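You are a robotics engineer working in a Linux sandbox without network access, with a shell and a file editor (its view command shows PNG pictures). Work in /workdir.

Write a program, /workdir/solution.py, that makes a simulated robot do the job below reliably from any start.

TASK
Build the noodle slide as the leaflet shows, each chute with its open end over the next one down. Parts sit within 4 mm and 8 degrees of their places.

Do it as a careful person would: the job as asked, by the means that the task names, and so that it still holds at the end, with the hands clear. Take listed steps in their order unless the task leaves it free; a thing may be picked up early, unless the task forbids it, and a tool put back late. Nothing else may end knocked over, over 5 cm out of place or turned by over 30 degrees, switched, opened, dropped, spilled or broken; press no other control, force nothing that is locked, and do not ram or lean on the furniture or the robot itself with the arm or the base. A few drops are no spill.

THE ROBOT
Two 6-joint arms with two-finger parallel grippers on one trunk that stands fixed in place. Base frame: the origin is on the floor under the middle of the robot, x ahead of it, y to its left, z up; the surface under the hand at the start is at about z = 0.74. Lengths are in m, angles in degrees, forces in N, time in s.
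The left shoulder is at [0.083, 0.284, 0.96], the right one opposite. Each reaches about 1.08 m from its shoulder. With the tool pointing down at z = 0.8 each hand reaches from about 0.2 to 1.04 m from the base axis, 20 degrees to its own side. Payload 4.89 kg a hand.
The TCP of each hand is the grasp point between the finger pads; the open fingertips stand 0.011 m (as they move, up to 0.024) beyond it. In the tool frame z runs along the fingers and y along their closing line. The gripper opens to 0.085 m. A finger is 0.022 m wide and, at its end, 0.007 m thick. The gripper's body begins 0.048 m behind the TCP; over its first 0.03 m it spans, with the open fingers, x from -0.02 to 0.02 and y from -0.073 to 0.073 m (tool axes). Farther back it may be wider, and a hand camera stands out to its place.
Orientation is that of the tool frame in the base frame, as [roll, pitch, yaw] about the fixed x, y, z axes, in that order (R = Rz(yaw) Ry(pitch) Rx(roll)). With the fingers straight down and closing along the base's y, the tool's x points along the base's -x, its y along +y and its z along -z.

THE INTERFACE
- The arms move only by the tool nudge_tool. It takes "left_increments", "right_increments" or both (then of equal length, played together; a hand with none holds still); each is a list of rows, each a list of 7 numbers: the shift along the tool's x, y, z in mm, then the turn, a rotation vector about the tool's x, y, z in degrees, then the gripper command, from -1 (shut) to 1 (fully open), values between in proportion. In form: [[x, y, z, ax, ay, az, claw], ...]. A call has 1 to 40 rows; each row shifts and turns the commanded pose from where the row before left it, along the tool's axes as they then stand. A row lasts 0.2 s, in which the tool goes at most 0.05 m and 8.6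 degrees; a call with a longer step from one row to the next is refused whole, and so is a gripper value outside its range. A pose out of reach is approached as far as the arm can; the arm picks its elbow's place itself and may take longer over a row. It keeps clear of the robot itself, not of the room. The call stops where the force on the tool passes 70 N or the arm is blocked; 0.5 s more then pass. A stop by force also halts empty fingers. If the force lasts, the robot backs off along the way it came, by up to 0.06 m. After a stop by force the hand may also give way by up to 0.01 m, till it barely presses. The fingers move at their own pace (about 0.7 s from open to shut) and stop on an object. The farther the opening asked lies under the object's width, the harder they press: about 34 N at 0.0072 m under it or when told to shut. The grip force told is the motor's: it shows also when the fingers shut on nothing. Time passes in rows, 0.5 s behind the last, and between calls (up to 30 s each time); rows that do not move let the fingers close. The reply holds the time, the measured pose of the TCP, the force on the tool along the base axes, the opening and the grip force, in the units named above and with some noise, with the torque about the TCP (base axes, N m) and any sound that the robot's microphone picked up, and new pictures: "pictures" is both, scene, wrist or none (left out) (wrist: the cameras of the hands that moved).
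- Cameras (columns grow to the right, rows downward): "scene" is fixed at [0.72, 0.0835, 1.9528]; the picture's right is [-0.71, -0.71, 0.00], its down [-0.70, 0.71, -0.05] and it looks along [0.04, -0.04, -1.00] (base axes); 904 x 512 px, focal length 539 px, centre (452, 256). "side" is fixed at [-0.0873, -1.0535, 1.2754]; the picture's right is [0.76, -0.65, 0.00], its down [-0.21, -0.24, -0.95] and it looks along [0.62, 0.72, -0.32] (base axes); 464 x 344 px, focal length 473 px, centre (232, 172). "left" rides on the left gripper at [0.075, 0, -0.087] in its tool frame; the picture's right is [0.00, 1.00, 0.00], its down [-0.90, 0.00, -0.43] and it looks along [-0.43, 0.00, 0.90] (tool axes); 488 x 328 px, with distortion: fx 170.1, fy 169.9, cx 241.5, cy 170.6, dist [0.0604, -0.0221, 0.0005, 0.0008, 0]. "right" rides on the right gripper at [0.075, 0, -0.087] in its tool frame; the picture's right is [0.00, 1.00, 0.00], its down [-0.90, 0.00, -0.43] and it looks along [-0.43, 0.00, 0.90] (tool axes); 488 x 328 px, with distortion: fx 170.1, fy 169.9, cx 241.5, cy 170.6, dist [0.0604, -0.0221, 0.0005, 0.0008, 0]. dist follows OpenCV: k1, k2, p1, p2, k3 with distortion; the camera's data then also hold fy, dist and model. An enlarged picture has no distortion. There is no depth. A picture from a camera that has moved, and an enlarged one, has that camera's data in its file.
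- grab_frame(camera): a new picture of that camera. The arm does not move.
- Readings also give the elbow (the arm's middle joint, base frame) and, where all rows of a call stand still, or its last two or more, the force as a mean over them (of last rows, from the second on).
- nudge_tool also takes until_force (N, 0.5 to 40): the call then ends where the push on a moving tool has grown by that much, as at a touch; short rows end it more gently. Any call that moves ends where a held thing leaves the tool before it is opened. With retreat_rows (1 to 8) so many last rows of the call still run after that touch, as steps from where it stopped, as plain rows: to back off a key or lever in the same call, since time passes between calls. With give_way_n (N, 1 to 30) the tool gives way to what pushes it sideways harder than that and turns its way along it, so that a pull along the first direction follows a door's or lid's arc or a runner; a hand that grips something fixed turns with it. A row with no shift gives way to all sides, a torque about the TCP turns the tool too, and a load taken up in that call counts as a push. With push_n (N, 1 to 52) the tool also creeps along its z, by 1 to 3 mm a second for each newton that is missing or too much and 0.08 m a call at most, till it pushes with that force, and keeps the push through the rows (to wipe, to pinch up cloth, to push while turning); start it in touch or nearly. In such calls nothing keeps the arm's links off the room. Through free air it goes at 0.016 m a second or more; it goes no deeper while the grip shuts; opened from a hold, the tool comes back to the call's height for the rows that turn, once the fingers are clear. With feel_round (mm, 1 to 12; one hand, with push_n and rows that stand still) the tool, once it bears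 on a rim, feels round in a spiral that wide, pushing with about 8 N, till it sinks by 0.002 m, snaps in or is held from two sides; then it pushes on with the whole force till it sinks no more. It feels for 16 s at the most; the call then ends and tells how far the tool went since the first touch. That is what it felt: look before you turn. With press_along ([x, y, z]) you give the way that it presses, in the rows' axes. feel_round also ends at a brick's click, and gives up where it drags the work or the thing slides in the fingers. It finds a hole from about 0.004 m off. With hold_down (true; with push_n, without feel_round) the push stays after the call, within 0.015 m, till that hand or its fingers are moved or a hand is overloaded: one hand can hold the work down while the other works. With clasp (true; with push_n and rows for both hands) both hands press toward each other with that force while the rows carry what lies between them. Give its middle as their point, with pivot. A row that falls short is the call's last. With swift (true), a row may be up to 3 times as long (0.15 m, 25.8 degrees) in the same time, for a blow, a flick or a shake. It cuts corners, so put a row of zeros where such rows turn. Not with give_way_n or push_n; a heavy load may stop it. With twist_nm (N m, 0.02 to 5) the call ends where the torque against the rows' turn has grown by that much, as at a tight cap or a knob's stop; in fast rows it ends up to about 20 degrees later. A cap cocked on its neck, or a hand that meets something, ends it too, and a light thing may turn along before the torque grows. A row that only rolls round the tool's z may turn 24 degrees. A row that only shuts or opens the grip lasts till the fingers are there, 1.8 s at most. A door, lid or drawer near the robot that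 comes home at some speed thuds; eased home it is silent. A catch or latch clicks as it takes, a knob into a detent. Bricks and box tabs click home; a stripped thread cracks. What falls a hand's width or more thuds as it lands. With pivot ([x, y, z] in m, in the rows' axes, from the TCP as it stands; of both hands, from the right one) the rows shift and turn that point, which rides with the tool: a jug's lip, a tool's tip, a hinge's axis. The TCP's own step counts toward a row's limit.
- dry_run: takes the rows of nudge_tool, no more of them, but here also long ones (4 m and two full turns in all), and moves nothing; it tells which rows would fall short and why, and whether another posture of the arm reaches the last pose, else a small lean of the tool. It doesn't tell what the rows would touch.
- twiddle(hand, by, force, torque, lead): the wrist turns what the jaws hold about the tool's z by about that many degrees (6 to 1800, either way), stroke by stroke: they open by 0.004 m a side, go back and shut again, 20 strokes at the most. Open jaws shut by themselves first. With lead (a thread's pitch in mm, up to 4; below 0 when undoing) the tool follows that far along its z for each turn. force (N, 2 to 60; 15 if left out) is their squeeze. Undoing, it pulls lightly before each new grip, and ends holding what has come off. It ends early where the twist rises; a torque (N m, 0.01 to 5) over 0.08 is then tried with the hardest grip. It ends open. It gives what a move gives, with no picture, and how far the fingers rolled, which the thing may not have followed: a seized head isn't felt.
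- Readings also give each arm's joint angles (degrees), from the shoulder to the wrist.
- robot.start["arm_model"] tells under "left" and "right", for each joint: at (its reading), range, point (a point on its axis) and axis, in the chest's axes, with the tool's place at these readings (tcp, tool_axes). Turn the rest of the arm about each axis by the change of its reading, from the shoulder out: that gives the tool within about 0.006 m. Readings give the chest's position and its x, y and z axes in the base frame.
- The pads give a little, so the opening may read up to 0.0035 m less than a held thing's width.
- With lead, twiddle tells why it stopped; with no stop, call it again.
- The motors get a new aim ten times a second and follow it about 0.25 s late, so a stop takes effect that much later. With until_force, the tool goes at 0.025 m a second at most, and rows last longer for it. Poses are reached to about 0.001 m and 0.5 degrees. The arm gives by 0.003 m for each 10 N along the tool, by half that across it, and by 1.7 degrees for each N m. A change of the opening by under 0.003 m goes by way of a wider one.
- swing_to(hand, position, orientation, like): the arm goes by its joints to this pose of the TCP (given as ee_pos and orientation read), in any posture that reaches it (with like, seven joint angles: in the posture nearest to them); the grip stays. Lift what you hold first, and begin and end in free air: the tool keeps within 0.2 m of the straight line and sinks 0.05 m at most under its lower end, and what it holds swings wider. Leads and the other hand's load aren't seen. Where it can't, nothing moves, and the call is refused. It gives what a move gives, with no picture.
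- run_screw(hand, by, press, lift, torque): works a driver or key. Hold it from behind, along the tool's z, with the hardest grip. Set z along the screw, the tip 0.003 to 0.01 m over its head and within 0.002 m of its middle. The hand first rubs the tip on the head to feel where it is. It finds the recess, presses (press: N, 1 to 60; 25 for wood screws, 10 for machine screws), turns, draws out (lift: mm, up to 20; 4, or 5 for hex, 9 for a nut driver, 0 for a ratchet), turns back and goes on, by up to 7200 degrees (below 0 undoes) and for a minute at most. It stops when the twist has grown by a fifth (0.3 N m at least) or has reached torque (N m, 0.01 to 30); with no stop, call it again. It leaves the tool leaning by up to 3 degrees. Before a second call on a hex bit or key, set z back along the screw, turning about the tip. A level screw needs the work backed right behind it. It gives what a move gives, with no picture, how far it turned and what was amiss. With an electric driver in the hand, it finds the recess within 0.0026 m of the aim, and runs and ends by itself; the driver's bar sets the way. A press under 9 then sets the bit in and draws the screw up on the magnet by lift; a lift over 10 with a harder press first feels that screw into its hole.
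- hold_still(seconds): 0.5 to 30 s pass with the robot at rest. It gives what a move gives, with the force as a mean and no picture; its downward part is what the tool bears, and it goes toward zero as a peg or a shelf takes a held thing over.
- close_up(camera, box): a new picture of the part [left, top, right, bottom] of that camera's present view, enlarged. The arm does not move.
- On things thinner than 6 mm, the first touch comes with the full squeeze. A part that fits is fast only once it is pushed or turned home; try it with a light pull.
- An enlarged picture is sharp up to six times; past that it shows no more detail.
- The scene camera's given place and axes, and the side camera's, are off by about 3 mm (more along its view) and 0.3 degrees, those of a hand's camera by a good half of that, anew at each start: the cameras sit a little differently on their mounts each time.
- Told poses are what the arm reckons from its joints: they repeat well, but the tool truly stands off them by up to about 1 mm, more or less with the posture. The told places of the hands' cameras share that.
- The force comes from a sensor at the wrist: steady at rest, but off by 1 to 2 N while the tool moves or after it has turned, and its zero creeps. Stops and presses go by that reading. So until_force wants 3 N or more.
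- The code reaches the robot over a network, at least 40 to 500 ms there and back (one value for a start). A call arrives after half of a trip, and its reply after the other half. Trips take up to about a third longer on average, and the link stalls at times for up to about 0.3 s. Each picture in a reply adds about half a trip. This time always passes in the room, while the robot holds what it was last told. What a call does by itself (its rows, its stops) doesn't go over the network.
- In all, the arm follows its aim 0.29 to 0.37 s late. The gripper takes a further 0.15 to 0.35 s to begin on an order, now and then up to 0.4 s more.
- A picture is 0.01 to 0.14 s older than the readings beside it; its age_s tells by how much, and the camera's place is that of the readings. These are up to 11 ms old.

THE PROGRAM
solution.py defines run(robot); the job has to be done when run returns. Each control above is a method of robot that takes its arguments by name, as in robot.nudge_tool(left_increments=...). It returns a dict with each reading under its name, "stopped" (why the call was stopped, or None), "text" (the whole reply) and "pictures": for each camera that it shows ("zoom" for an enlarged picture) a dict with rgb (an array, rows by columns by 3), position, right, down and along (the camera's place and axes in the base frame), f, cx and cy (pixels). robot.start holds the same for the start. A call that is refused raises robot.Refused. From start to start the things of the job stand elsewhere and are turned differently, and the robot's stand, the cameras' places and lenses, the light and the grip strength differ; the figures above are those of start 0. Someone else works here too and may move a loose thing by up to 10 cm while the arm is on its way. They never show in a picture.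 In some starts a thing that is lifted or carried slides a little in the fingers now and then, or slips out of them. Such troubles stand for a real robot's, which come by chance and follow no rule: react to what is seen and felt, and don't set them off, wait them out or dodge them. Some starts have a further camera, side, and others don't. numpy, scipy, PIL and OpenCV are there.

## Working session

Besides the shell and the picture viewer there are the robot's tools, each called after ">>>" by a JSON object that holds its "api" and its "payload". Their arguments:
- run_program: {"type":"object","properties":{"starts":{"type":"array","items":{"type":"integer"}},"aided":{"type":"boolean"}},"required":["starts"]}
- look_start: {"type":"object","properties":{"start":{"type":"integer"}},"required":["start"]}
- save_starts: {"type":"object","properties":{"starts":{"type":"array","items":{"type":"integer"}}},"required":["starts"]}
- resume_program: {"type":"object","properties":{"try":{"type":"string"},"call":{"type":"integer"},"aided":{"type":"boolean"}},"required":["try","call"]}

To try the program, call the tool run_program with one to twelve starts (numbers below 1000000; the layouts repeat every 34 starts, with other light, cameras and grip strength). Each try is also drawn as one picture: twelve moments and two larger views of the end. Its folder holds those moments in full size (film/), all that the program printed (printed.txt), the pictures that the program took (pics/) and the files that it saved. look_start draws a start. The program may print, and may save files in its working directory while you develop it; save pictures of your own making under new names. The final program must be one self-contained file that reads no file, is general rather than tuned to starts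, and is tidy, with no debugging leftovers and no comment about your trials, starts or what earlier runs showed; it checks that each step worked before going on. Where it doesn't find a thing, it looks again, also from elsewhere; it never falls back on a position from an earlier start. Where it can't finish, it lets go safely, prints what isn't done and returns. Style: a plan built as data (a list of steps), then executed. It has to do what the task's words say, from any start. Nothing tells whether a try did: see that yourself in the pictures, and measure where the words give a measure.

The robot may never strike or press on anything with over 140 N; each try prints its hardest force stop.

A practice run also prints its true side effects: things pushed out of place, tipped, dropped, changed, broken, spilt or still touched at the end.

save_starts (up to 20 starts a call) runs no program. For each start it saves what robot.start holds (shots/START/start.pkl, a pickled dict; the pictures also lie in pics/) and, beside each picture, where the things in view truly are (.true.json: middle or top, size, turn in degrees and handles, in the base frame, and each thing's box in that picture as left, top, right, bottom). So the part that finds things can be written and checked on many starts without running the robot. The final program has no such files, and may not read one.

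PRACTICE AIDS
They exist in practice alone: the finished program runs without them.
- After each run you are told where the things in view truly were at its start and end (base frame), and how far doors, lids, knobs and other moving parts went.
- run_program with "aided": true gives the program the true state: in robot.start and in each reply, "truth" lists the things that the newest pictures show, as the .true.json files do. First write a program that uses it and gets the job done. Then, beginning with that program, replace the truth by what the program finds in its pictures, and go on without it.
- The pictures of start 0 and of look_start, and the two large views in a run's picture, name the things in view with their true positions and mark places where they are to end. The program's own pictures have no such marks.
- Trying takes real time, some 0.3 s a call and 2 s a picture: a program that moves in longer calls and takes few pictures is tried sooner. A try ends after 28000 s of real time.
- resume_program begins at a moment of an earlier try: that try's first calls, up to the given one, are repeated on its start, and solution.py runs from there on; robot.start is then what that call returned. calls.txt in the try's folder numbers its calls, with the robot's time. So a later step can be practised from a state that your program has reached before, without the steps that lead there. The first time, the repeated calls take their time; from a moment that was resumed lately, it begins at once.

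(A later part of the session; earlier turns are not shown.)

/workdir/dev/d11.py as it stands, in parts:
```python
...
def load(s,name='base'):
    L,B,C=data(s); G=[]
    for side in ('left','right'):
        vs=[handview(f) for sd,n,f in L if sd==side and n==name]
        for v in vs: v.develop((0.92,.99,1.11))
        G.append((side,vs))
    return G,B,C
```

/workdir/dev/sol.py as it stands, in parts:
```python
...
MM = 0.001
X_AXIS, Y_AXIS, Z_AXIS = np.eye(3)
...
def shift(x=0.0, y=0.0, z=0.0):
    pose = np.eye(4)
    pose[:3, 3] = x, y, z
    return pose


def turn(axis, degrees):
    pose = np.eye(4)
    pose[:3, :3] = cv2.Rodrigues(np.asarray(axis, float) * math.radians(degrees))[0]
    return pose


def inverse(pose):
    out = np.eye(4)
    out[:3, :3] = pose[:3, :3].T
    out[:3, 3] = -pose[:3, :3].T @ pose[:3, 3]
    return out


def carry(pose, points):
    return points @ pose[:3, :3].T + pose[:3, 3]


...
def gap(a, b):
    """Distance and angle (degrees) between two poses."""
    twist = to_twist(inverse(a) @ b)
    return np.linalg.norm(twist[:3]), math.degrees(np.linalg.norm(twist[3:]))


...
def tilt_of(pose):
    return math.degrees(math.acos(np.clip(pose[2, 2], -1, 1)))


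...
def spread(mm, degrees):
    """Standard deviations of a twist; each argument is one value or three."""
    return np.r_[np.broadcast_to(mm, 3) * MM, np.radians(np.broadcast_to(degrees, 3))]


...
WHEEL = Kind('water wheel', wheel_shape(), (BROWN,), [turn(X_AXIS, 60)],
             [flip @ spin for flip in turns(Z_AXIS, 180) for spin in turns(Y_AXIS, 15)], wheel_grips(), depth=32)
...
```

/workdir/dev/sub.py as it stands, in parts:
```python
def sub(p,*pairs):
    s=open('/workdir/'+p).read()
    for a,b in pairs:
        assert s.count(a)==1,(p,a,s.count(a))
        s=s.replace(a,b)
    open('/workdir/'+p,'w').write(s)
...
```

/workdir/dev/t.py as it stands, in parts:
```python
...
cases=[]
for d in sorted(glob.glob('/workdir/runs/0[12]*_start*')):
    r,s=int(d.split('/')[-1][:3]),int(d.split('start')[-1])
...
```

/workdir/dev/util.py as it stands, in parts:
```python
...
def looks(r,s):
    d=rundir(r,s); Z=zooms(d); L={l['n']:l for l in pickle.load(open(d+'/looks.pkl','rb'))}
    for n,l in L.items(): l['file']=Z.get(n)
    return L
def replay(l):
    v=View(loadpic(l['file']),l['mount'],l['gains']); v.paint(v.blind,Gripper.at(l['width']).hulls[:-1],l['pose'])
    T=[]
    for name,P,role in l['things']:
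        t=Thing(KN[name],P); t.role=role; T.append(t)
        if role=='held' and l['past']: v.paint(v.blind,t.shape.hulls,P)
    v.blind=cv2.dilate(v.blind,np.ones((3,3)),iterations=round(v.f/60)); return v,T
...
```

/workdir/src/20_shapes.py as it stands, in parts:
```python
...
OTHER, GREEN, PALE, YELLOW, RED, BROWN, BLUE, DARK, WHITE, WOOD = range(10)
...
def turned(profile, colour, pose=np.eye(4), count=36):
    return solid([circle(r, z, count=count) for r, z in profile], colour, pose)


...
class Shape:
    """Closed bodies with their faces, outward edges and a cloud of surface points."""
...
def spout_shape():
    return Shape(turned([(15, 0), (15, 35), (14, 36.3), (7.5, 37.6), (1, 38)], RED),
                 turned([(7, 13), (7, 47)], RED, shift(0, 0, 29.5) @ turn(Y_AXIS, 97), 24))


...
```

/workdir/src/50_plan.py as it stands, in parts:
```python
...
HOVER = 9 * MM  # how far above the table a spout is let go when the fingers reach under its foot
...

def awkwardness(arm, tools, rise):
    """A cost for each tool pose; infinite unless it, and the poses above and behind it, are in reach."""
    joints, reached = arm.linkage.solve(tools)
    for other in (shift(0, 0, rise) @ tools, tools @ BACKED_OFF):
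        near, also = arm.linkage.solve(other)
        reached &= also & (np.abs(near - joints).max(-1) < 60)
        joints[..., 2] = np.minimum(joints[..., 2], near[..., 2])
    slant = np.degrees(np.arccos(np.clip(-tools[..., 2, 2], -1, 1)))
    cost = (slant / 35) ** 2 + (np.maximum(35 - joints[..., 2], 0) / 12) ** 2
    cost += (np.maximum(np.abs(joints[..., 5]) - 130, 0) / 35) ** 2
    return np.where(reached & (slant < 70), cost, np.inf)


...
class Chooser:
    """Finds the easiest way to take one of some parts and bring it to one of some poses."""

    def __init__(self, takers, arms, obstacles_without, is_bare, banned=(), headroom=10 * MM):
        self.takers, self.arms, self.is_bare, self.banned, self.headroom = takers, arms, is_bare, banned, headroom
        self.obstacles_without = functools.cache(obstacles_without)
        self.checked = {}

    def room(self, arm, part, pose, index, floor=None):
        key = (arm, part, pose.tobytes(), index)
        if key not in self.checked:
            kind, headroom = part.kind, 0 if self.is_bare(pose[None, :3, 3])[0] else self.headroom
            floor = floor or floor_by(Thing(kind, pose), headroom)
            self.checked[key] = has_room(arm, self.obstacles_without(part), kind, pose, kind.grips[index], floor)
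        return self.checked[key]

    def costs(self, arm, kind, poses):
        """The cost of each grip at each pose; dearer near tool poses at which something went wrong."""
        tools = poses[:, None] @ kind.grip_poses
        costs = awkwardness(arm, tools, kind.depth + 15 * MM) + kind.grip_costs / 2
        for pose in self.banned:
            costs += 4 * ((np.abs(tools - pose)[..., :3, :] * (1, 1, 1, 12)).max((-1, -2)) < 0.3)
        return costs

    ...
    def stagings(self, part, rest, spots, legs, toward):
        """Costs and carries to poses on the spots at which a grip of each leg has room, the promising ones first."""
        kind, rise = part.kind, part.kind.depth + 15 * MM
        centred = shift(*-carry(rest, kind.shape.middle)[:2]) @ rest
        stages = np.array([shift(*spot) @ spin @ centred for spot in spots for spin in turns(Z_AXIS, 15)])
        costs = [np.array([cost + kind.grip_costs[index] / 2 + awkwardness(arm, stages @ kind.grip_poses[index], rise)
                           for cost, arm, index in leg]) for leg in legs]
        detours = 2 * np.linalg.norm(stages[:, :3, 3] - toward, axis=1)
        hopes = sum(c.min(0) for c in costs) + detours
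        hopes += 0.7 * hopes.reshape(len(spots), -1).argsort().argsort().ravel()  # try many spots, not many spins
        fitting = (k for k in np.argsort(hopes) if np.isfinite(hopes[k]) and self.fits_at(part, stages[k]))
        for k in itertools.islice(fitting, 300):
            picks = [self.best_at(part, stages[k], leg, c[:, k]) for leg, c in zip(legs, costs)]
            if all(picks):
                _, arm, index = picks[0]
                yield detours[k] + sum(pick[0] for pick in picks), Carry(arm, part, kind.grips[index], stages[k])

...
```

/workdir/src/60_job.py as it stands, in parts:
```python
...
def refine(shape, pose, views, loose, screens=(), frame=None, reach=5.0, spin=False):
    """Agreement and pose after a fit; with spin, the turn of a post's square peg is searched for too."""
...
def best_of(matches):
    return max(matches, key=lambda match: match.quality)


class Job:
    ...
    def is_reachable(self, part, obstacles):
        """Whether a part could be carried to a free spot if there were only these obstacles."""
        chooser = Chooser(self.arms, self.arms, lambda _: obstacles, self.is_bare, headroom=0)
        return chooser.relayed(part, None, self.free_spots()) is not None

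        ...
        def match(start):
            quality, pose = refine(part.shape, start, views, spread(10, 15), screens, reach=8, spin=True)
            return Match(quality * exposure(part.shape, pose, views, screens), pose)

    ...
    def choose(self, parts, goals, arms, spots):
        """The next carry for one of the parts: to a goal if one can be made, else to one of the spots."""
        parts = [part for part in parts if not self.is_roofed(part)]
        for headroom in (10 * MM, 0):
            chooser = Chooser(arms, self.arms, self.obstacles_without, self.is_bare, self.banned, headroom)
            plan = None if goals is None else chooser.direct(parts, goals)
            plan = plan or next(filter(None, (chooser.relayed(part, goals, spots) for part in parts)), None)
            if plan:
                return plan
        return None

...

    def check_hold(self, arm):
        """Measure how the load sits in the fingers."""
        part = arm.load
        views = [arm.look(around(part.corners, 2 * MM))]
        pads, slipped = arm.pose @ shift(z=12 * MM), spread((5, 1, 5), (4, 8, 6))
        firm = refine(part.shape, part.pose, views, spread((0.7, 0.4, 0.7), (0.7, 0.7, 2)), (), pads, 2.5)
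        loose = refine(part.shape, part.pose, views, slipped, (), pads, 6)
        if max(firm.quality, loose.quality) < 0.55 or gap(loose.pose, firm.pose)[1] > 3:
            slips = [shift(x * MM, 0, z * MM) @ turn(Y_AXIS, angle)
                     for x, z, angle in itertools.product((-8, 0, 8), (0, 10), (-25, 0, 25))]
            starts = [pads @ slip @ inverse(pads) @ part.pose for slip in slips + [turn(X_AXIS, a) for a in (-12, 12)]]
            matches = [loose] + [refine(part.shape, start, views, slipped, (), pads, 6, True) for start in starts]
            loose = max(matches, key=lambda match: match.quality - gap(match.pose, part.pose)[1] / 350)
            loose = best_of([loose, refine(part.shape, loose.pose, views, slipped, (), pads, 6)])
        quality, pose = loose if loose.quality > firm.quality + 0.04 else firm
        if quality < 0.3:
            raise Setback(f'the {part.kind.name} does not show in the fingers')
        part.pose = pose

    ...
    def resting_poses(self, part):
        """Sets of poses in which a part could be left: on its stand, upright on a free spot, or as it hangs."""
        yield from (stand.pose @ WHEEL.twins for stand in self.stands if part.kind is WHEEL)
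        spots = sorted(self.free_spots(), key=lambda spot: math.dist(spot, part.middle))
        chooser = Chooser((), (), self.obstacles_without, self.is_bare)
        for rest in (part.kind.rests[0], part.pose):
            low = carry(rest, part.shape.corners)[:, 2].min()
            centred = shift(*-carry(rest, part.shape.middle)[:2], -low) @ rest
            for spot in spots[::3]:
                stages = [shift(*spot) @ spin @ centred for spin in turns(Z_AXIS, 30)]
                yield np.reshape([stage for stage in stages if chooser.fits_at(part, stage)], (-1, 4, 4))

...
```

```bash
cd /workdir && cat > dev/e.py <<'E'
from sub import *
sub('src/20_shapes.py',
("""    return Shape(turned([(15, 0), (15, 35), (14, 36.3), (7.5, 37.6), (1, 38)], RED),
                 turned([(7, 13), (7, 47)], RED, shift(0, 0, 29.5) @ turn(Y_AXIS, 97), 24))
""","""    profile = [(15, 0), (15, 35), (14.8, 35.7), (14.3, 36.3), (13.5, 36.7), (7.5, 37.7), (1, 38)]
    return Shape(turned(profile, RED), turned([(7, 13), (7, 47)], RED, shift(0, 0, 29.5) @ turn(Y_AXIS, 97), 24))
"""))
sub('src/50_plan.py',
('''def awkwardness(arm, tools, rise):
    """A cost for each tool pose; infinite unless it, and the poses above and behind it, are in reach."""
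''','''def awkwardness(arm, tools, rise, bend=0):
    """A cost for each tool pose; infinite unless it, and the poses above and behind it, are in reach
    with the elbow bent by at least so much."""
'''),
("np.where(reached & (slant < 70), cost, np.inf)","np.where(reached & (slant < 70) & (joints[..., 2] >= bend), cost, np.inf)"),
('''    """Finds the easiest way to take one of some parts and bring it to one of some poses."""

    def __init__(self, takers, arms, obstacles_without, is_bare, banned=(), headroom=10 * MM):
        self.takers, self.arms, self.is_bare, self.banned, self.headroom = takers, arms, is_bare, banned, headroom
''','''    """Finds the easiest way to take one of some parts and bring it to one of some poses.
    A careful one keeps the fingers above the trays' rims, and some reach to spare."""

    def __init__(self, takers, arms, obstacles_without, is_bare, banned=(), careful=True):
        self.takers, self.arms, self.is_bare, self.banned = takers, arms, is_bare, banned
        self.headroom, self.bend = (10 * MM, 19) if careful else (0, 0)
'''),
("costs = awkwardness(arm, tools, kind.depth + 15 * MM) + kind.grip_costs / 2","costs = awkwardness(arm, tools, kind.depth + 15 * MM, self.bend) + kind.grip_costs / 2"),
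("""        costs = [np.array([cost + kind.grip_costs[index] / 2 + awkwardness(arm, stages @ kind.grip_poses[index], rise)
                           for cost, arm, index in leg]) for leg in legs]
""","""        costs = [np.array([awkwardness(arm, stages @ kind.grip_poses[index], rise, self.bend)
                           + kind.grip_costs[index] / 2 + cost for cost, arm, index in leg]) for leg in legs]
"""))
sub('src/60_job.py',
("self.is_bare, headroom=0)","self.is_bare, careful=False)"),
("for headroom in (10 * MM, 0):","for careful in (True, False):"),
("self.is_bare, self.banned, headroom)","self.is_bare, self.banned, careful)"),
('''        """Sets of poses in which a part could be left: on its stand, upright on a free spot, or as it hangs."""''',
'''        """Sets of poses from which a part could be let down: on its stand, or on a free spot, upright or as it
        hangs; higher ones for a hand that reaches lower than the part."""'''),
("""        for rest in (part.kind.rests[0], part.pose):
            low = carry(rest, part.shape.corners)[:, 2].min()
""","""        for height, rest in itertools.product((0, HOVER, 40 * MM), (part.kind.rests[0], part.pose)):
            low = carry(rest, part.shape.corners)[:, 2].min() - height
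"""))
E
cd dev && python3 e.py && cd .. && dev/build.sh final && cat > dev/t4.py <<'E'
from util import *
import types
half=int(sys.argv[1]); out=[]; k=0
for d in sorted(glob.glob('/workdir/runs/0[12]*_start*')):
    r,s=int(d.split('/')[-1][:3]),int(d.split('start')[-1])
    if r not in (15,16,19,20,24) or not os.path.exists(d+'/looks.pkl'): continue
    k+=1
    if k%2!=half: continue
    for n,l in looks(r,s).items():
        if l['by']!='check_hold' or not l['file']: continue
        v,T=replay(l); part=[t for t in T if t.role=='held'][0]; views=[v]
        tr=[t for t in l['truth'] if t['name']==part.kind.name]
        if not tr: continue
        tr=min(tr,key=lambda t:np.linalg.norm(part.middle-t['centre']))
        pads, slipped = l['pose'] @ shift(z=12 * MM), spread((5, 1, 5), (4, 8, 6))
        firm = refine(part.shape, part.pose, views, spread((0.7, 0.4, 0.7), (0.7, 0.7, 2)), (), pads, 2.5)
        loose = refine(part.shape, part.pose, views, slipped, (), pads, 6)
        if max(firm.quality, loose.quality) < 0.55 or gap(loose.pose, firm.pose)[1] > 3:
            slips = [shift(x * MM, 0, z * MM) @ turn(Y_AXIS, angle) for x, z, angle in itertools.product((-8, 0, 8), (0, 10), (-25, 0, 25))]
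            starts = [pads @ slip @ inverse(pads) @ part.pose for slip in slips + [turn(X_AXIS, a) for a in (-12, 12)]]
            matches = [loose] + [refine(part.shape, start, views, slipped, (), pads, 6, True) for start in starts]
            loose = max(matches, key=lambda match: match.quality - gap(match.pose, part.pose)[1] / 350)
            loose = best_of([loose, refine(part.shape, loose.pose, views, slipped, (), pads, 6)])
        err=lambda Q:(np.linalg.norm(carry(Q,part.shape.middle)-tr['centre'])*1000,abs(tilt_of(Q)-tr['tilt']) if part.kind is not WHEEL else 0)
        dm=math.dist(carry(firm.pose,part.shape.middle),carry(loose.pose,part.shape.middle))*1000
        out.append((f'{r}/{s}/{n}',part.kind.name,firm.quality,loose.quality,dm,gap(firm.pose,loose.pose)[0]*1000,gap(firm.pose,loose.pose)[1],*err(firm.pose),*err(loose.pose)))
pickle.dump(out,open(f'/tmp/hold{half}.pkl','wb'))
E
cd dev && (timeout 550 python3 t4.py 0 & sleep 2; timeout 550 python3 t4.py 1; wait); python3 - <<'E'
import pickle
R=pickle.load(open('/tmp/hold0.pkl','rb'))+pickle.load(open('/tmp/hold1.pkl','rb')); print(len(R))
for r in sorted(R,key=lambda r:r[3]-r[2]):
    if r[3]>r[2]+.02 and (r[5]>2.5 or r[6]>3): print('%-11s %-11s firm %.2f loose %.2f gain %.2f  dmid %4.1f d %4.1f ang %4.1f | firm e %4.1f t %4.1f | loose e %4.1f t %4.1f'%(*r[:4],r[3]-r[2],*r[4:]))
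E
```

```text
ok 0.9
783
15/11/320   chute       firm 0.70 loose 0.72 gain 0.02  dmid  0.9 d  2.3 ang  3.9 | firm e  0.7 t  0.7 | loose e  0.5 t  4.2
24/25/284   short post  firm 0.63 loose 0.65 gain 0.02  dmid  0.2 d  0.1 ang  7.2 | firm e  0.4 t  0.5 | loose e  0.4 t  0.8
24/25/303   short post  firm 0.62 loose 0.65 gain 0.03  dmid  0.3 d  0.2 ang  5.2 | firm e  0.7 t  0.4 | loose e  0.7 t  0.4
19/105/397  chute       firm 0.76 loose 0.79 gain 0.03  dmid  3.9 d  5.1 ang  5.5 | firm e  0.4 t  0.4 | loose e  3.7 t  5.0
24/25/273   short post  firm 0.63 loose 0.66 gain 0.03  dmid  0.2 d  0.2 ang  7.9 | firm e  1.0 t  1.4 | loose e  0.8 t  1.1
20/114/251  long post   firm 0.72 loose 0.76 gain 0.04  dmid  0.2 d  0.0 ang  5.3 | firm e  0.4 t  0.2 | loose e  0.3 t  0.4
19/82/462   spout       firm 0.70 loose 0.75 gain 0.04  dmid  8.6 d  9.2 ang  6.7 | firm e  0.7 t  0.9 | loose e  8.8 t  5.5
15/10/443   spout       firm 0.73 loose 0.77 gain 0.04  dmid  0.2 d  0.4 ang  3.2 | firm e  2.1 t  0.8 | loose e  1.9 t  2.1
16/35/330   chute       firm 0.65 loose 0.70 gain 0.05  dmid  0.7 d  1.8 ang  3.2 | firm e  0.7 t  4.1 | loose e  0.9 t  1.4
15/18/209   long post   firm 0.69 loose 0.74 gain 0.05  dmid  0.1 d  0.0 ang  9.2 | firm e  0.5 t  0.3 | loose e  0.5 t  0.3
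24/22/106   long post   firm 0.72 loose 0.77 gain 0.05  dmid  0.1 d  0.1 ang  6.3 | firm e  0.5 t  0.5 | loose e  0.5 t  0.5
15/6/433    spout       firm 0.79 loose 0.85 gain 0.06  dmid  1.7 d  0.6 ang  4.8 | firm e  1.3 t  0.3 | loose e  2.1 t  4.3
20/117/472  spout       firm 0.66 loose 0.72 gain 0.06  dmid  9.1 d  9.4 ang  7.4 | firm e  1.5 t  0.6 | loose e  8.3 t  4.3
15/17/440   spout       firm 0.78 loose 0.84 gain 0.06  dmid  3.1 d  3.0 ang  1.2 | firm e  1.9 t  0.3 | loose e  1.3 t  0.5
24/22/177   long post   firm 0.83 loose 0.89 gain 0.06  dmid  0.2 d  0.1 ang  6.5 | firm e  0.3 t  0.5 | loose e  0.3 t  0.5
19/86/474   spout       firm 0.77 loose 0.85 gain 0.07  dmid  1.2 d  1.3 ang  4.3 | firm e  0.3 t  0.1 | loose e  1.0 t  2.9
20/109/197  long post   firm 0.73 loose 0.81 gain 0.08  dmid  0.4 d  0.1 ang 14.3 | firm e  0.9 t  0.5 | loose e  0.9 t  0.0
19/85/225   long post   firm 0.71 loose 0.79 gain 0.08  dmid  0.5 d  0.4 ang  7.8 | firm e  1.8 t  0.8 | loose e  2.2 t  0.7
24/31/421   chute       firm 0.49 loose 0.57 gain 0.08  dmid  5.0 d  8.3 ang  9.7 | firm e  1.5 t  0.0 | loose e  6.0 t  8.3
19/105/490  spout       firm 0.74 loose 0.82 gain 0.08  dmid  1.7 d  2.3 ang  5.2 | firm e  0.8 t  1.1 | loose e  2.2 t  3.6
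19/87/198   short post  firm 0.52 loose 0.61 gain 0.08  dmid  3.0 d  2.9 ang  2.0 | firm e  2.9 t  0.2 | loose e  0.5 t  0.7
20/108/128  long post   firm 0.76 loose 0.85 gain 0.10  dmid  0.5 d  0.2 ang 10.2 | firm e  1.1 t  0.8 | loose e  1.1 t  0.6
24/22/225   long post   firm 0.70 loose 0.81 gain 0.12  dmid  0.1 d  0.1 ang 10.8 | firm e  0.5 t  0.0 | loose e  0.6 t  0.1
19/105/180  long post   firm 0.61 loose 0.74 gain 0.13  dmid  0.1 d  0.1 ang 13.3 | firm e  1.3 t  0.9 | loose e  1.2 t  0.9
16/44/316   short post  firm 0.65 loose 0.78 gain 0.13  dmid  0.7 d  0.6 ang 11.7 | firm e  0.9 t  0.8 | loose e  0.5 t  0.7
19/103/422  spout       firm 0.52 loose 0.69 gain 0.17  dmid  2.7 d  3.1 ang  3.6 | firm e  0.7 t  2.4 | loose e  2.7 t  0.5
19/87/315   short post  firm 0.58 loose 0.76 gain 0.18  dmid  0.2 d  0.2 ang 15.6 | firm e  0.8 t  0.3 | loose e  0.7 t  0.2
16/49/479   spout       firm 0.71 loose 0.89 gain 0.18  dmid  3.1 d  2.5 ang  1.6 | firm e  1.8 t  0.1 | loose e  2.0 t  0.1
20/102/59   water wheel firm 0.53 loose 0.71 gain 0.19  dmid  3.5 d  3.5 ang  2.6 | firm e  3.3 t  0.0 | loose e  0.8 t  0.0
16/35/282   short post  firm 0.55 loose 0.73 gain 0.19  dmid  0.9 d  0.8 ang 13.1 | firm e  1.1 t  0.3 | loose e  1.0 t  0.4
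15/12/186   long post   firm 0.56 loose 0.76 gain 0.19  dmid  0.0 d  0.0 ang 13.8 | firm e  0.7 t  0.1 | loose e  0.7 t  0.2
19/80/415   spout       firm 0.65 loose 0.85 gain 0.21  dmid  0.9 d  2.0 ang  3.4 | firm e  3.1 t  0.6 | loose e  2.4 t  1.3
19/83/454   spout       firm 0.67 loose 0.89 gain 0.21  dmid  1.8 d  2.2 ang  3.8 | firm e  0.8 t  2.6 | loose e  1.5 t  1.1
24/26/511   spout       firm 0.62 loose 0.87 gain 0.25  dmid  5.5 d  8.1 ang 12.2 | firm e  5.0 t  9.8 | loose e  1.8 t  1.2
24/26/501   spout       firm 0.61 loose 0.88 gain 0.26  dmid  5.2 d  7.7 ang 11.3 | firm e  5.3 t 10.3 | loose e  1.5 t  0.6
19/86/444   spout       firm 0.50 loose 0.77 gain 0.27  dmid  1.2 d  0.2 ang  3.2 | firm e  0.2 t  0.4 | loose e  1.2 t  0.7
19/103/223  long post   firm 0.49 loose 0.77 gain 0.28  dmid  3.7 d  3.6 ang  1.7 | firm e  3.0 t  0.9 | loose e  0.8 t  0.8
19/85/468   spout       firm 0.55 loose 0.83 gain 0.28  dmid  1.0 d  1.2 ang  4.3 | firm e  1.8 t  1.7 | loose e  2.2 t  0.5
19/83/475   spout       firm 0.40 loose 0.72 gain 0.32  dmid  2.7 d  3.5 ang  4.5 | firm e  2.4 t  4.0 | loose e  3.8 t  0.7
20/102/442  spout       firm 0.56 loose 0.88 gain 0.32  dmid  3.4 d  4.4 ang  3.0 | firm e  4.9 t  3.9 | loose e  1.7 t  1.1
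15/34/154   long post   firm 0.39 loose 0.71 gain 0.32  dmid  3.4 d  3.8 ang  3.1 | firm e  3.2 t  0.3 | loose e  0.8 t  0.6
15/34/61    water wheel firm 0.43 loose 0.76 gain 0.34  dmid  5.4 d  5.4 ang  2.5 | firm e  4.8 t  0.0 | loose e  1.5 t  0.0
19/105/346  short post  firm 0.30 loose 0.64 gain 0.34  dmid  2.6 d  2.5 ang  1.1 | firm e  2.0 t  0.6 | loose e  0.9 t  1.1
16/43/131   long post   firm 0.37 loose 0.72 gain 0.35  dmid  3.6 d  3.9 ang  3.9 | firm e  2.4 t  1.3 | loose e  1.4 t  0.4
19/82/434   spout       firm 0.48 loose 0.86 gain 0.38  dmid  1.8 d  0.1 ang  6.4 | firm e  2.7 t  0.6 | loose e  1.2 t  0.9
16/39/454   spout       firm 0.44 loose 0.84 gain 0.39  dmid  2.5 d  0.3 ang  8.8 | firm e  2.6 t  0.6 | loose e  1.2 t  0.6
20/102/291  short post  firm 0.36 loose 0.82 gain 0.46  dmid  2.8 d  2.7 ang  2.3 | firm e  3.4 t  0.7 | loose e  1.0 t  0.7
20/111/138  long post   firm 0.24 loose 0.77 gain 0.52  dmid 28.7 d 29.0 ang  6.0 | firm e 28.4 t  4.4 | loose e  0.7 t  0.5
15/37/462   chute       firm 0.22 loose 0.76 gain 0.53  dmid 11.2 d 12.8 ang 16.7 | firm e 11.9 t 15.4 | loose e  2.3 t  1.3
15/17/392   chute       firm 0.19 loose 0.75 gain 0.55  dmid  2.5 d  2.5 ang  2.3 | firm e  2.9 t  1.3 | loose e  2.1 t  0.4
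```

```bash
cd /workdir; grep -n "def check_hold" -A45 src/60_job.py; cat dev/build.sh; cat dev/t3.py
```

```text
477:    def check_hold(self, arm):
478-        """Measure how the load sits in the fingers."""
479-        part = arm.load
480-        views = [arm.look(around(part.corners, 2 * MM))]
481-        pads, slipped = arm.pose @ shift(z=12 * MM), spread((5, 1, 5), (4, 8, 6))
482-        firm = refine(part.shape, part.pose, views, spread((0.7, 0.4, 0.7), (0.7, 0.7, 2)), (), pads, 2.5)
483-        loose = refine(part.shape, part.pose, views, slipped, (), pads, 6)
484-        if max(firm.quality, loose.quality) < 0.55 or gap(loose.pose, firm.pose)[1] > 3:
485-            slips = [shift(x * MM, 0, z * MM) @ turn(Y_AXIS, angle)
486-                     for x, z, angle in itertools.product((-8, 0, 8), (0, 10), (-25, 0, 25))]
487-            starts = [pads @ slip @ inverse(pads) @ part.pose for slip in slips + [turn(X_AXIS, a) for a in (-12, 12)]]
488-            matches = [loose] + [refine(part.shape, start, views, slipped, (), pads, 6, True) for start in starts]
489-            loose = max(matches, key=lambda match: match.quality - gap(match.pose, part.pose)[1] / 350)
490-            loose = best_of([loose, refine(part.shape, loose.pose, views, slipped, (), pads, 6)])
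491-        quality, pose = loose if loose.quality > firm.quality + 0.04 else firm
492-        if quality < 0.3:
493-            raise Setback(f'the {part.kind.name} does not show in the fingers')
494-        part.pose = pose
495-
496-    def handiest(self, arm, goals):
497-        """The goal that the load can best be brought to as it is held, or None."""
498-        part = arm.load
499-        tools = goals @ inverse(part.local)
500-        costs = awkwardness(arm, tools, part.kind.depth + 15 * MM) + swing_cost(arm, arm.linkage.solve(tools)[0])
501-        obstacles = self.obstacles_without(part)
502-        for k in np.argsort(costs)[:np.isfinite(costs).sum()]:
503-            if all(obstacles.allow(arm, tools[k] @ shift(z=-back * MM), arm.grip.opening, MM, floor=TABLE)
504-                   for back in (0, 25, 50, 75)):
505-                return goals[k]
506-        return None
507-
508-    def goal_on(self, arm, seat):
509-        goal = self.handiest(arm, seat @ arm.load.kind.twins)
510-        if goal is None:
511-            raise Setback(f'the {arm.load.kind.name} cannot be put in place as it is held')
512-        return goal
513-
514-    def viewpoint(self, arm, goal):
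515-        """A pose near a goal from which the camera sees the seat past the load."""
516-        part = arm.load
517-        tool = goal @ inverse(part.local)
518-        marks = carry(goal, np.r_[circle(9, 12, count=8), circle(15, 0, count=8)] * MM)
519-        held = carry(inverse(arm.eye), np.r_[Gripper.at(arm.width).faces, carry(part.local, part.shape.faces)])
520-        others = faces_of(t for t in (*self.built.values(), self.leaflet)
521-                          if t and np.linalg.norm(t.pose[:2, 3] - goal[:2, 3]) > 10 * MM)
522-        others = np.concatenate(others + [held[:0]])
#!/bin/bash
cd /workdir
cat src/*.py > solution.py
[ "$1" = final ] || cat dev/debug.py >> solution.py
if [ "$1" = drops ]; then echo "_SALT, _FIRST = ${2:-0}, ${3:-0}" >> solution.py; cat dev/drops.py >> solution.py; fi
python3 -c "
import time; t=time.time(); import solution; print('ok %.1f'%(time.time()-t))"
from from_run import *
def held(r,s,n,side):
    L=looks(r,s); l=L[max(k for k in L if k<=n)]; job=from_run(r,s,n); arm=job.arms[side]
    P=[t for t in l['things'] if t[2]=='held'][0]; part=min((p for p in job.loose if p.kind.name==P[0]),key=lambda p:gap(p.pose,P[1])[0])
    arm.pose=l['pose']; arm.width=l['width']; arm.opening=0; part.ride_on(arm); arm.load=part
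    arm.grip=min(part.kind.grips,key=lambda g:np.abs((part.local@g.pose-np.eye(4))[:3]*(1,1,1,20)).sum())
    return job,arm,part
def diag(job,arm,goals):
    part=arm.load; tools=goals@inverse(part.local); O=job.obstacles_without(part)
    for T in tools:
        q,ok=arm.linkage.solve(T); out=[q.round(1),bool(ok),'slant %.0f'%(180-tilt_of(T)),awkwardness(arm,T[None],part.kind.depth+.015).round(1)]
        for o in (shift(0,0,part.kind.depth+.015)@T,T@BACKED_OFF): out.append(arm.linkage.solve(o)[0].round(1))
        out.append([round(1000*float(O.clearance(arm,arm.linkage.solve(T@shift(z=-b*MM))[0],arm.grip.opening,None,TABLE)),1) for b in (0,25,50,75)]); print('   ',*out)
if __name__=='__main__':
    job,arm,part=held(24,26,511,0); print(desc(part.pose),arm.grip.width,arm.grip.cost,arm.grip.opening)
    for k,poses in enumerate(job.resting_poses(part)):
        if len(poses):
            h=job.handiest(arm,poses); print(k,len(poses),h is not None and desc(h))
            if k<2: diag(job,arm,poses[:12])
            if h is not None or k>5: break
    for r,s,n in ((24,23,401),(24,26,417)):
        job,arm,part=held(r,s,n,1); st=job.to_do()[0]; print(s,st.site,arm.grip.cost)
        diag(job,arm,job.place_of(st)[None]); part.local=inverse(arm.grip.pose); diag(job,arm,job.place_of(st)[None])
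```

```bash
cd /workdir; wc -l src/*.py; cat dev/plan_test.py; cat dev/sub.py
```

```text
    86 src/10_geom.py
   155 src/20_shapes.py
   102 src/22_robot.py
   157 src/25_kinds.py
   119 src/30_fit.py
   134 src/32_fit.py
   187 src/34_search.py
   111 src/40_arm.py
   271 src/50_plan.py
   761 src/60_job.py
  2083 total
from util import *
import time,types
TN={'long post':LONG_POST,'short post':SHORT_POST,'chute':CHUTE,'spout':SPOUT,'water wheel':WHEEL,'noodle slide base':BASE}
def world(s):
    f=f'/workdir/dev/w{s}.pkl'
    st=pickle.load(open(f'/workdir/shots/{s}/start.pkl','rb')); v=View(st['pictures']['scene']); v.balance(FOREGROUND)
    if not os.path.exists(f):
        T=find_table(v); out=[]
        for t in truth(s):
            k=TN[t['name']]; out.append((k.name,at(*t['centre'],t['yaw'])@turn(Y_AXIS,-t['tilt'] if k is CHUTE else 0)@shift(*-k.shape.middle)))
        l=find_large(v,LEAFLET,T); out.append(('leaflet',l))
        F=find_parts(v,[CUP],T,v.paint(np.zeros_like(v.blind),LEAFLET.shape.hulls,l),lambda p:TABLE+.002)
        out+=[('cup',max(F,key=lambda f:f[0])[2])] if F else []; pickle.dump((T,out),open(f,'wb'))
    T,out=pickle.load(open(f,'rb'))
    return st,v,T,[Thing(KN[n],P) for n,P in out]
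def why(job,part,goals):
    k=part.kind; O=Obstacles(job.things(part)); print('  ',k.name,desc(part.pose),'->',desc(goals[0]))
    for label,poses in (('take',[part.pose]),('give',goals[:4])):
      for arm in job.arms:
        R=collections.Counter()
        for P in poses:
            c=awkwardness(arm,P@k.grip_poses,k.depth+.015)
            for i in np.nonzero(np.isfinite(c))[0]:
                g=k.grips[i]; T=P@g.pose
                if not suits(k,g): R['self']+=1; continue
                if has_room(arm,O,k,P,g,floor_by(Thing(k,P),0)): R['OK']+=1; R['min']=min(R.get('min',99),round(c[i]+g.cost,1)); continue
                q=arm.linkage.solve(T)[0]; G=Gripper.at(g.opening); d=G.distances(carry(inverse(T),O.points))
                if d.min()<.003: R['body%d'%(d.argmin()//2)]+=1
                elif carry(T,G.corners)[:,2].min()<LOW+.001: R['floor']+=1
                elif O.clearance(arm,q,g.opening,floor=TABLE)<.003: R['link']+=1
                else: R['back']+=1
        print('     ',label,arm.side,dict(R))
class Sim(Job):
    def inspect(s,arm,part): part.inspected=True; return [0]
    def take(s,arm,part,grip,views):
        tool=part.pose@grip.pose; arm.opening=grip.opening; s.travel(arm,tool@BACKED_OFF); arm.follow([tool]); arm.opening=0; arm.width=grip.width
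        if part.kind is WHEEL and not s.stands: s.stands.append(Thing(WHEEL,part.pose))
        part.ride_on(arm); arm.load,arm.grip=part,grip; s.lift(arm)
        s.out.append('%s:%s%d%s'%(part.kind.name[:2],arm.side[0],180-tilt_of(tool),'/w%d/c%.0f'%(grip.width*1000,grip.cost) if grip.cost>1.5 else ''))
    def check_hold(s,arm): pass
    def examine(s,part): part.inspected=True; return True
    def measure_seat(s,arm,step): return s.place_of(step)
    def confirm(s,arm,step,part): s.record(step,part)
    def set_down(s,arm,stage): s.out[-1]+='>(%d,%d)'%tuple(stage[:2,3]*1000); Job.set_down(s,arm,stage)
    def is_bare(s,points):
        p=points.reshape(-1,3); ok=((p[:,:2]>s.table[0]+.015)&(p[:,:2]<s.table[1]-.015)).all(1)
        b=carry(inverse(s.base.pose),p); ok&=(abs(b[:,0])>.156)|(abs(b[:,1])>.108); ok&=p[:,0]<1.01
        for x,y in s.trays: ok&=(abs(p[:,0]-x)>.163)|(abs(p[:,1]-y)>.128)
        ok&=cKDTree(s.first).query(p[:,:2])[0]>.004
        return ok.reshape(points.shape[:-1])
def send(arm,twists,**k):
    for t in twists:
        arm.pose=arm.pose@from_twist(t)
        if not arm.linkage.solve(arm.pose)[1]:
            q=arm.linkage.solve(arm.pose)[0]
            if q[2]<3 or abs(q[5])>175: arm.bad=q.round()
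    if arm.opening: arm.width=arm.opening
    return False
Arm.send=send
def make(s,seed=0):
    st,v,T,things=world(s); job=Sim(types.SimpleNamespace(start=st)); job.table=T; job.out=[]
    job.base=[t for t in things if t.kind is BASE][0]; job.base.pose=levelled(job.base.pose,TABLE); job.leaflet=[t for t in things if t.kind is LEAFLET][0]
    job.loose=[t for t in things if t.kind.grips]; w=[t for t in things if t.kind is WHEEL][0].pose
    job.trays=[(T[0,0]+.21,T[0,1]+.26),(T[0,0]+.21,T[0,1]+.89)]
    for t in job.loose:
        if t.kind is CUP: t.pose=at(*t.pose[:2,3],.742)
    R=np.random.default_rng(seed*100+s)
    def clear(t):
        P=carry(t.pose,t.shape.cloud); O=Obstacles([u for u in job.things(t)]); b=carry(inverse(job.base.pose),P)
        return O.distance(P)>.012 and (t is job.base or not ((abs(b[:,0])<.16)&(abs(b[:,1])<.112)).any()) and P[:,0].min()>T[0,0] and not (lambda l:((l[:,0]>0)&(abs(l[:,1])<.22)).any())(carry(inverse(job.leaflet.pose),P))
    def rand(t):
        while 1:
            t.pose=at(R.uniform(T[0,0]+.03,T[0,0]+.5),R.uniform(T[0,1]+.05,T[0,1]+.6) if t.kind in(CHUTE,SPOUT) else R.uniform(T[0,1]+.55,T[0,1]+1.28),TABLE,R.uniform(0,360))
            if clear(t) and min(np.linalg.norm(t.pose[:2,3]-(.083,y)) for y in(.284,-.284))<1.0: break
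    if seed:
        yaw=R.choice([-90,90,0,180],p=[.4,.2,.2,.2])+R.uniform(-6,6); flat=abs(math.sin(math.radians(yaw)))>.5
        job.base.pose=at(T[0,0]+(R.uniform(.22,.285) if flat else R.uniform(.19,.23)),T[0,1]+.585+R.uniform(-.03,.03)*(1 if flat else 2.5),TABLE,yaw)
        job.leaflet.pose=shift(max(0,job.base.corners[:,0].max()+.012-job.leaflet.pose[0,3]))@job.leaflet.pose
    for k in KINDS:
        while job.missing(k): job.loose.append(Thing(k,np.eye(4))); rand(job.loose[-1])
    for t in job.loose:
        if seed and t.kind is not WHEEL and (not clear(t) or R.random()<.3): rand(t)
    job.first=np.concatenate([carry(t.pose,t.shape.cloud)[:,:2] for t in job.loose])
    for a in job.arms: a.pose=a.rest; a.wall=T[1,1]
    return job
def play(job,tag):
    t0=time.time(); step=None
    try:
        job.clear_round_slide(); job.out.append('|')
        for step in job.to_do(): job.do(step)
    except Setback as e:
        print(tag,'FAIL',e,step and step.site,'base',desc(job.base.pose),' '.join(job.out[-3:]))
        if os.environ.get('WHY') and step:
            for p in [p for p in job.loose if p.kind is step.kind][:2]: why(job,p,job.place_of(step)@step.kind.twins)
        return
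    odd=[o for o in job.out if '/' in o or '>' in o or o=='|' or int(o[4:])>45]
    print(tag,'ok %.0fs'%(time.time()-t0),' '.join(odd),*[a.bad for a in job.arms if hasattr(a,'bad')],flush=True)
if __name__=='__main__':
    for a in sys.argv[1:]:
        s,seed=map(int,(a+'.0').split('.')[:2]); play(make(s,seed),a)
def sub(p,*pairs):
    s=open('/workdir/'+p).read()
    for a,b in pairs:
        assert s.count(a)==1,(p,a,s.count(a))
        s=s.replace(a,b)
    open('/workdir/'+p,'w').write(s)
def cut(p,a,b,new):
    s=open('/workdir/'+p).read(); assert s.count(a)==1,(p,a,s.count(a)); i=s.index(a); j=len(s) if b is None else s.index(b,i)
    open('/workdir/'+p,'w').write(s[:i]+new+s[j:])
```

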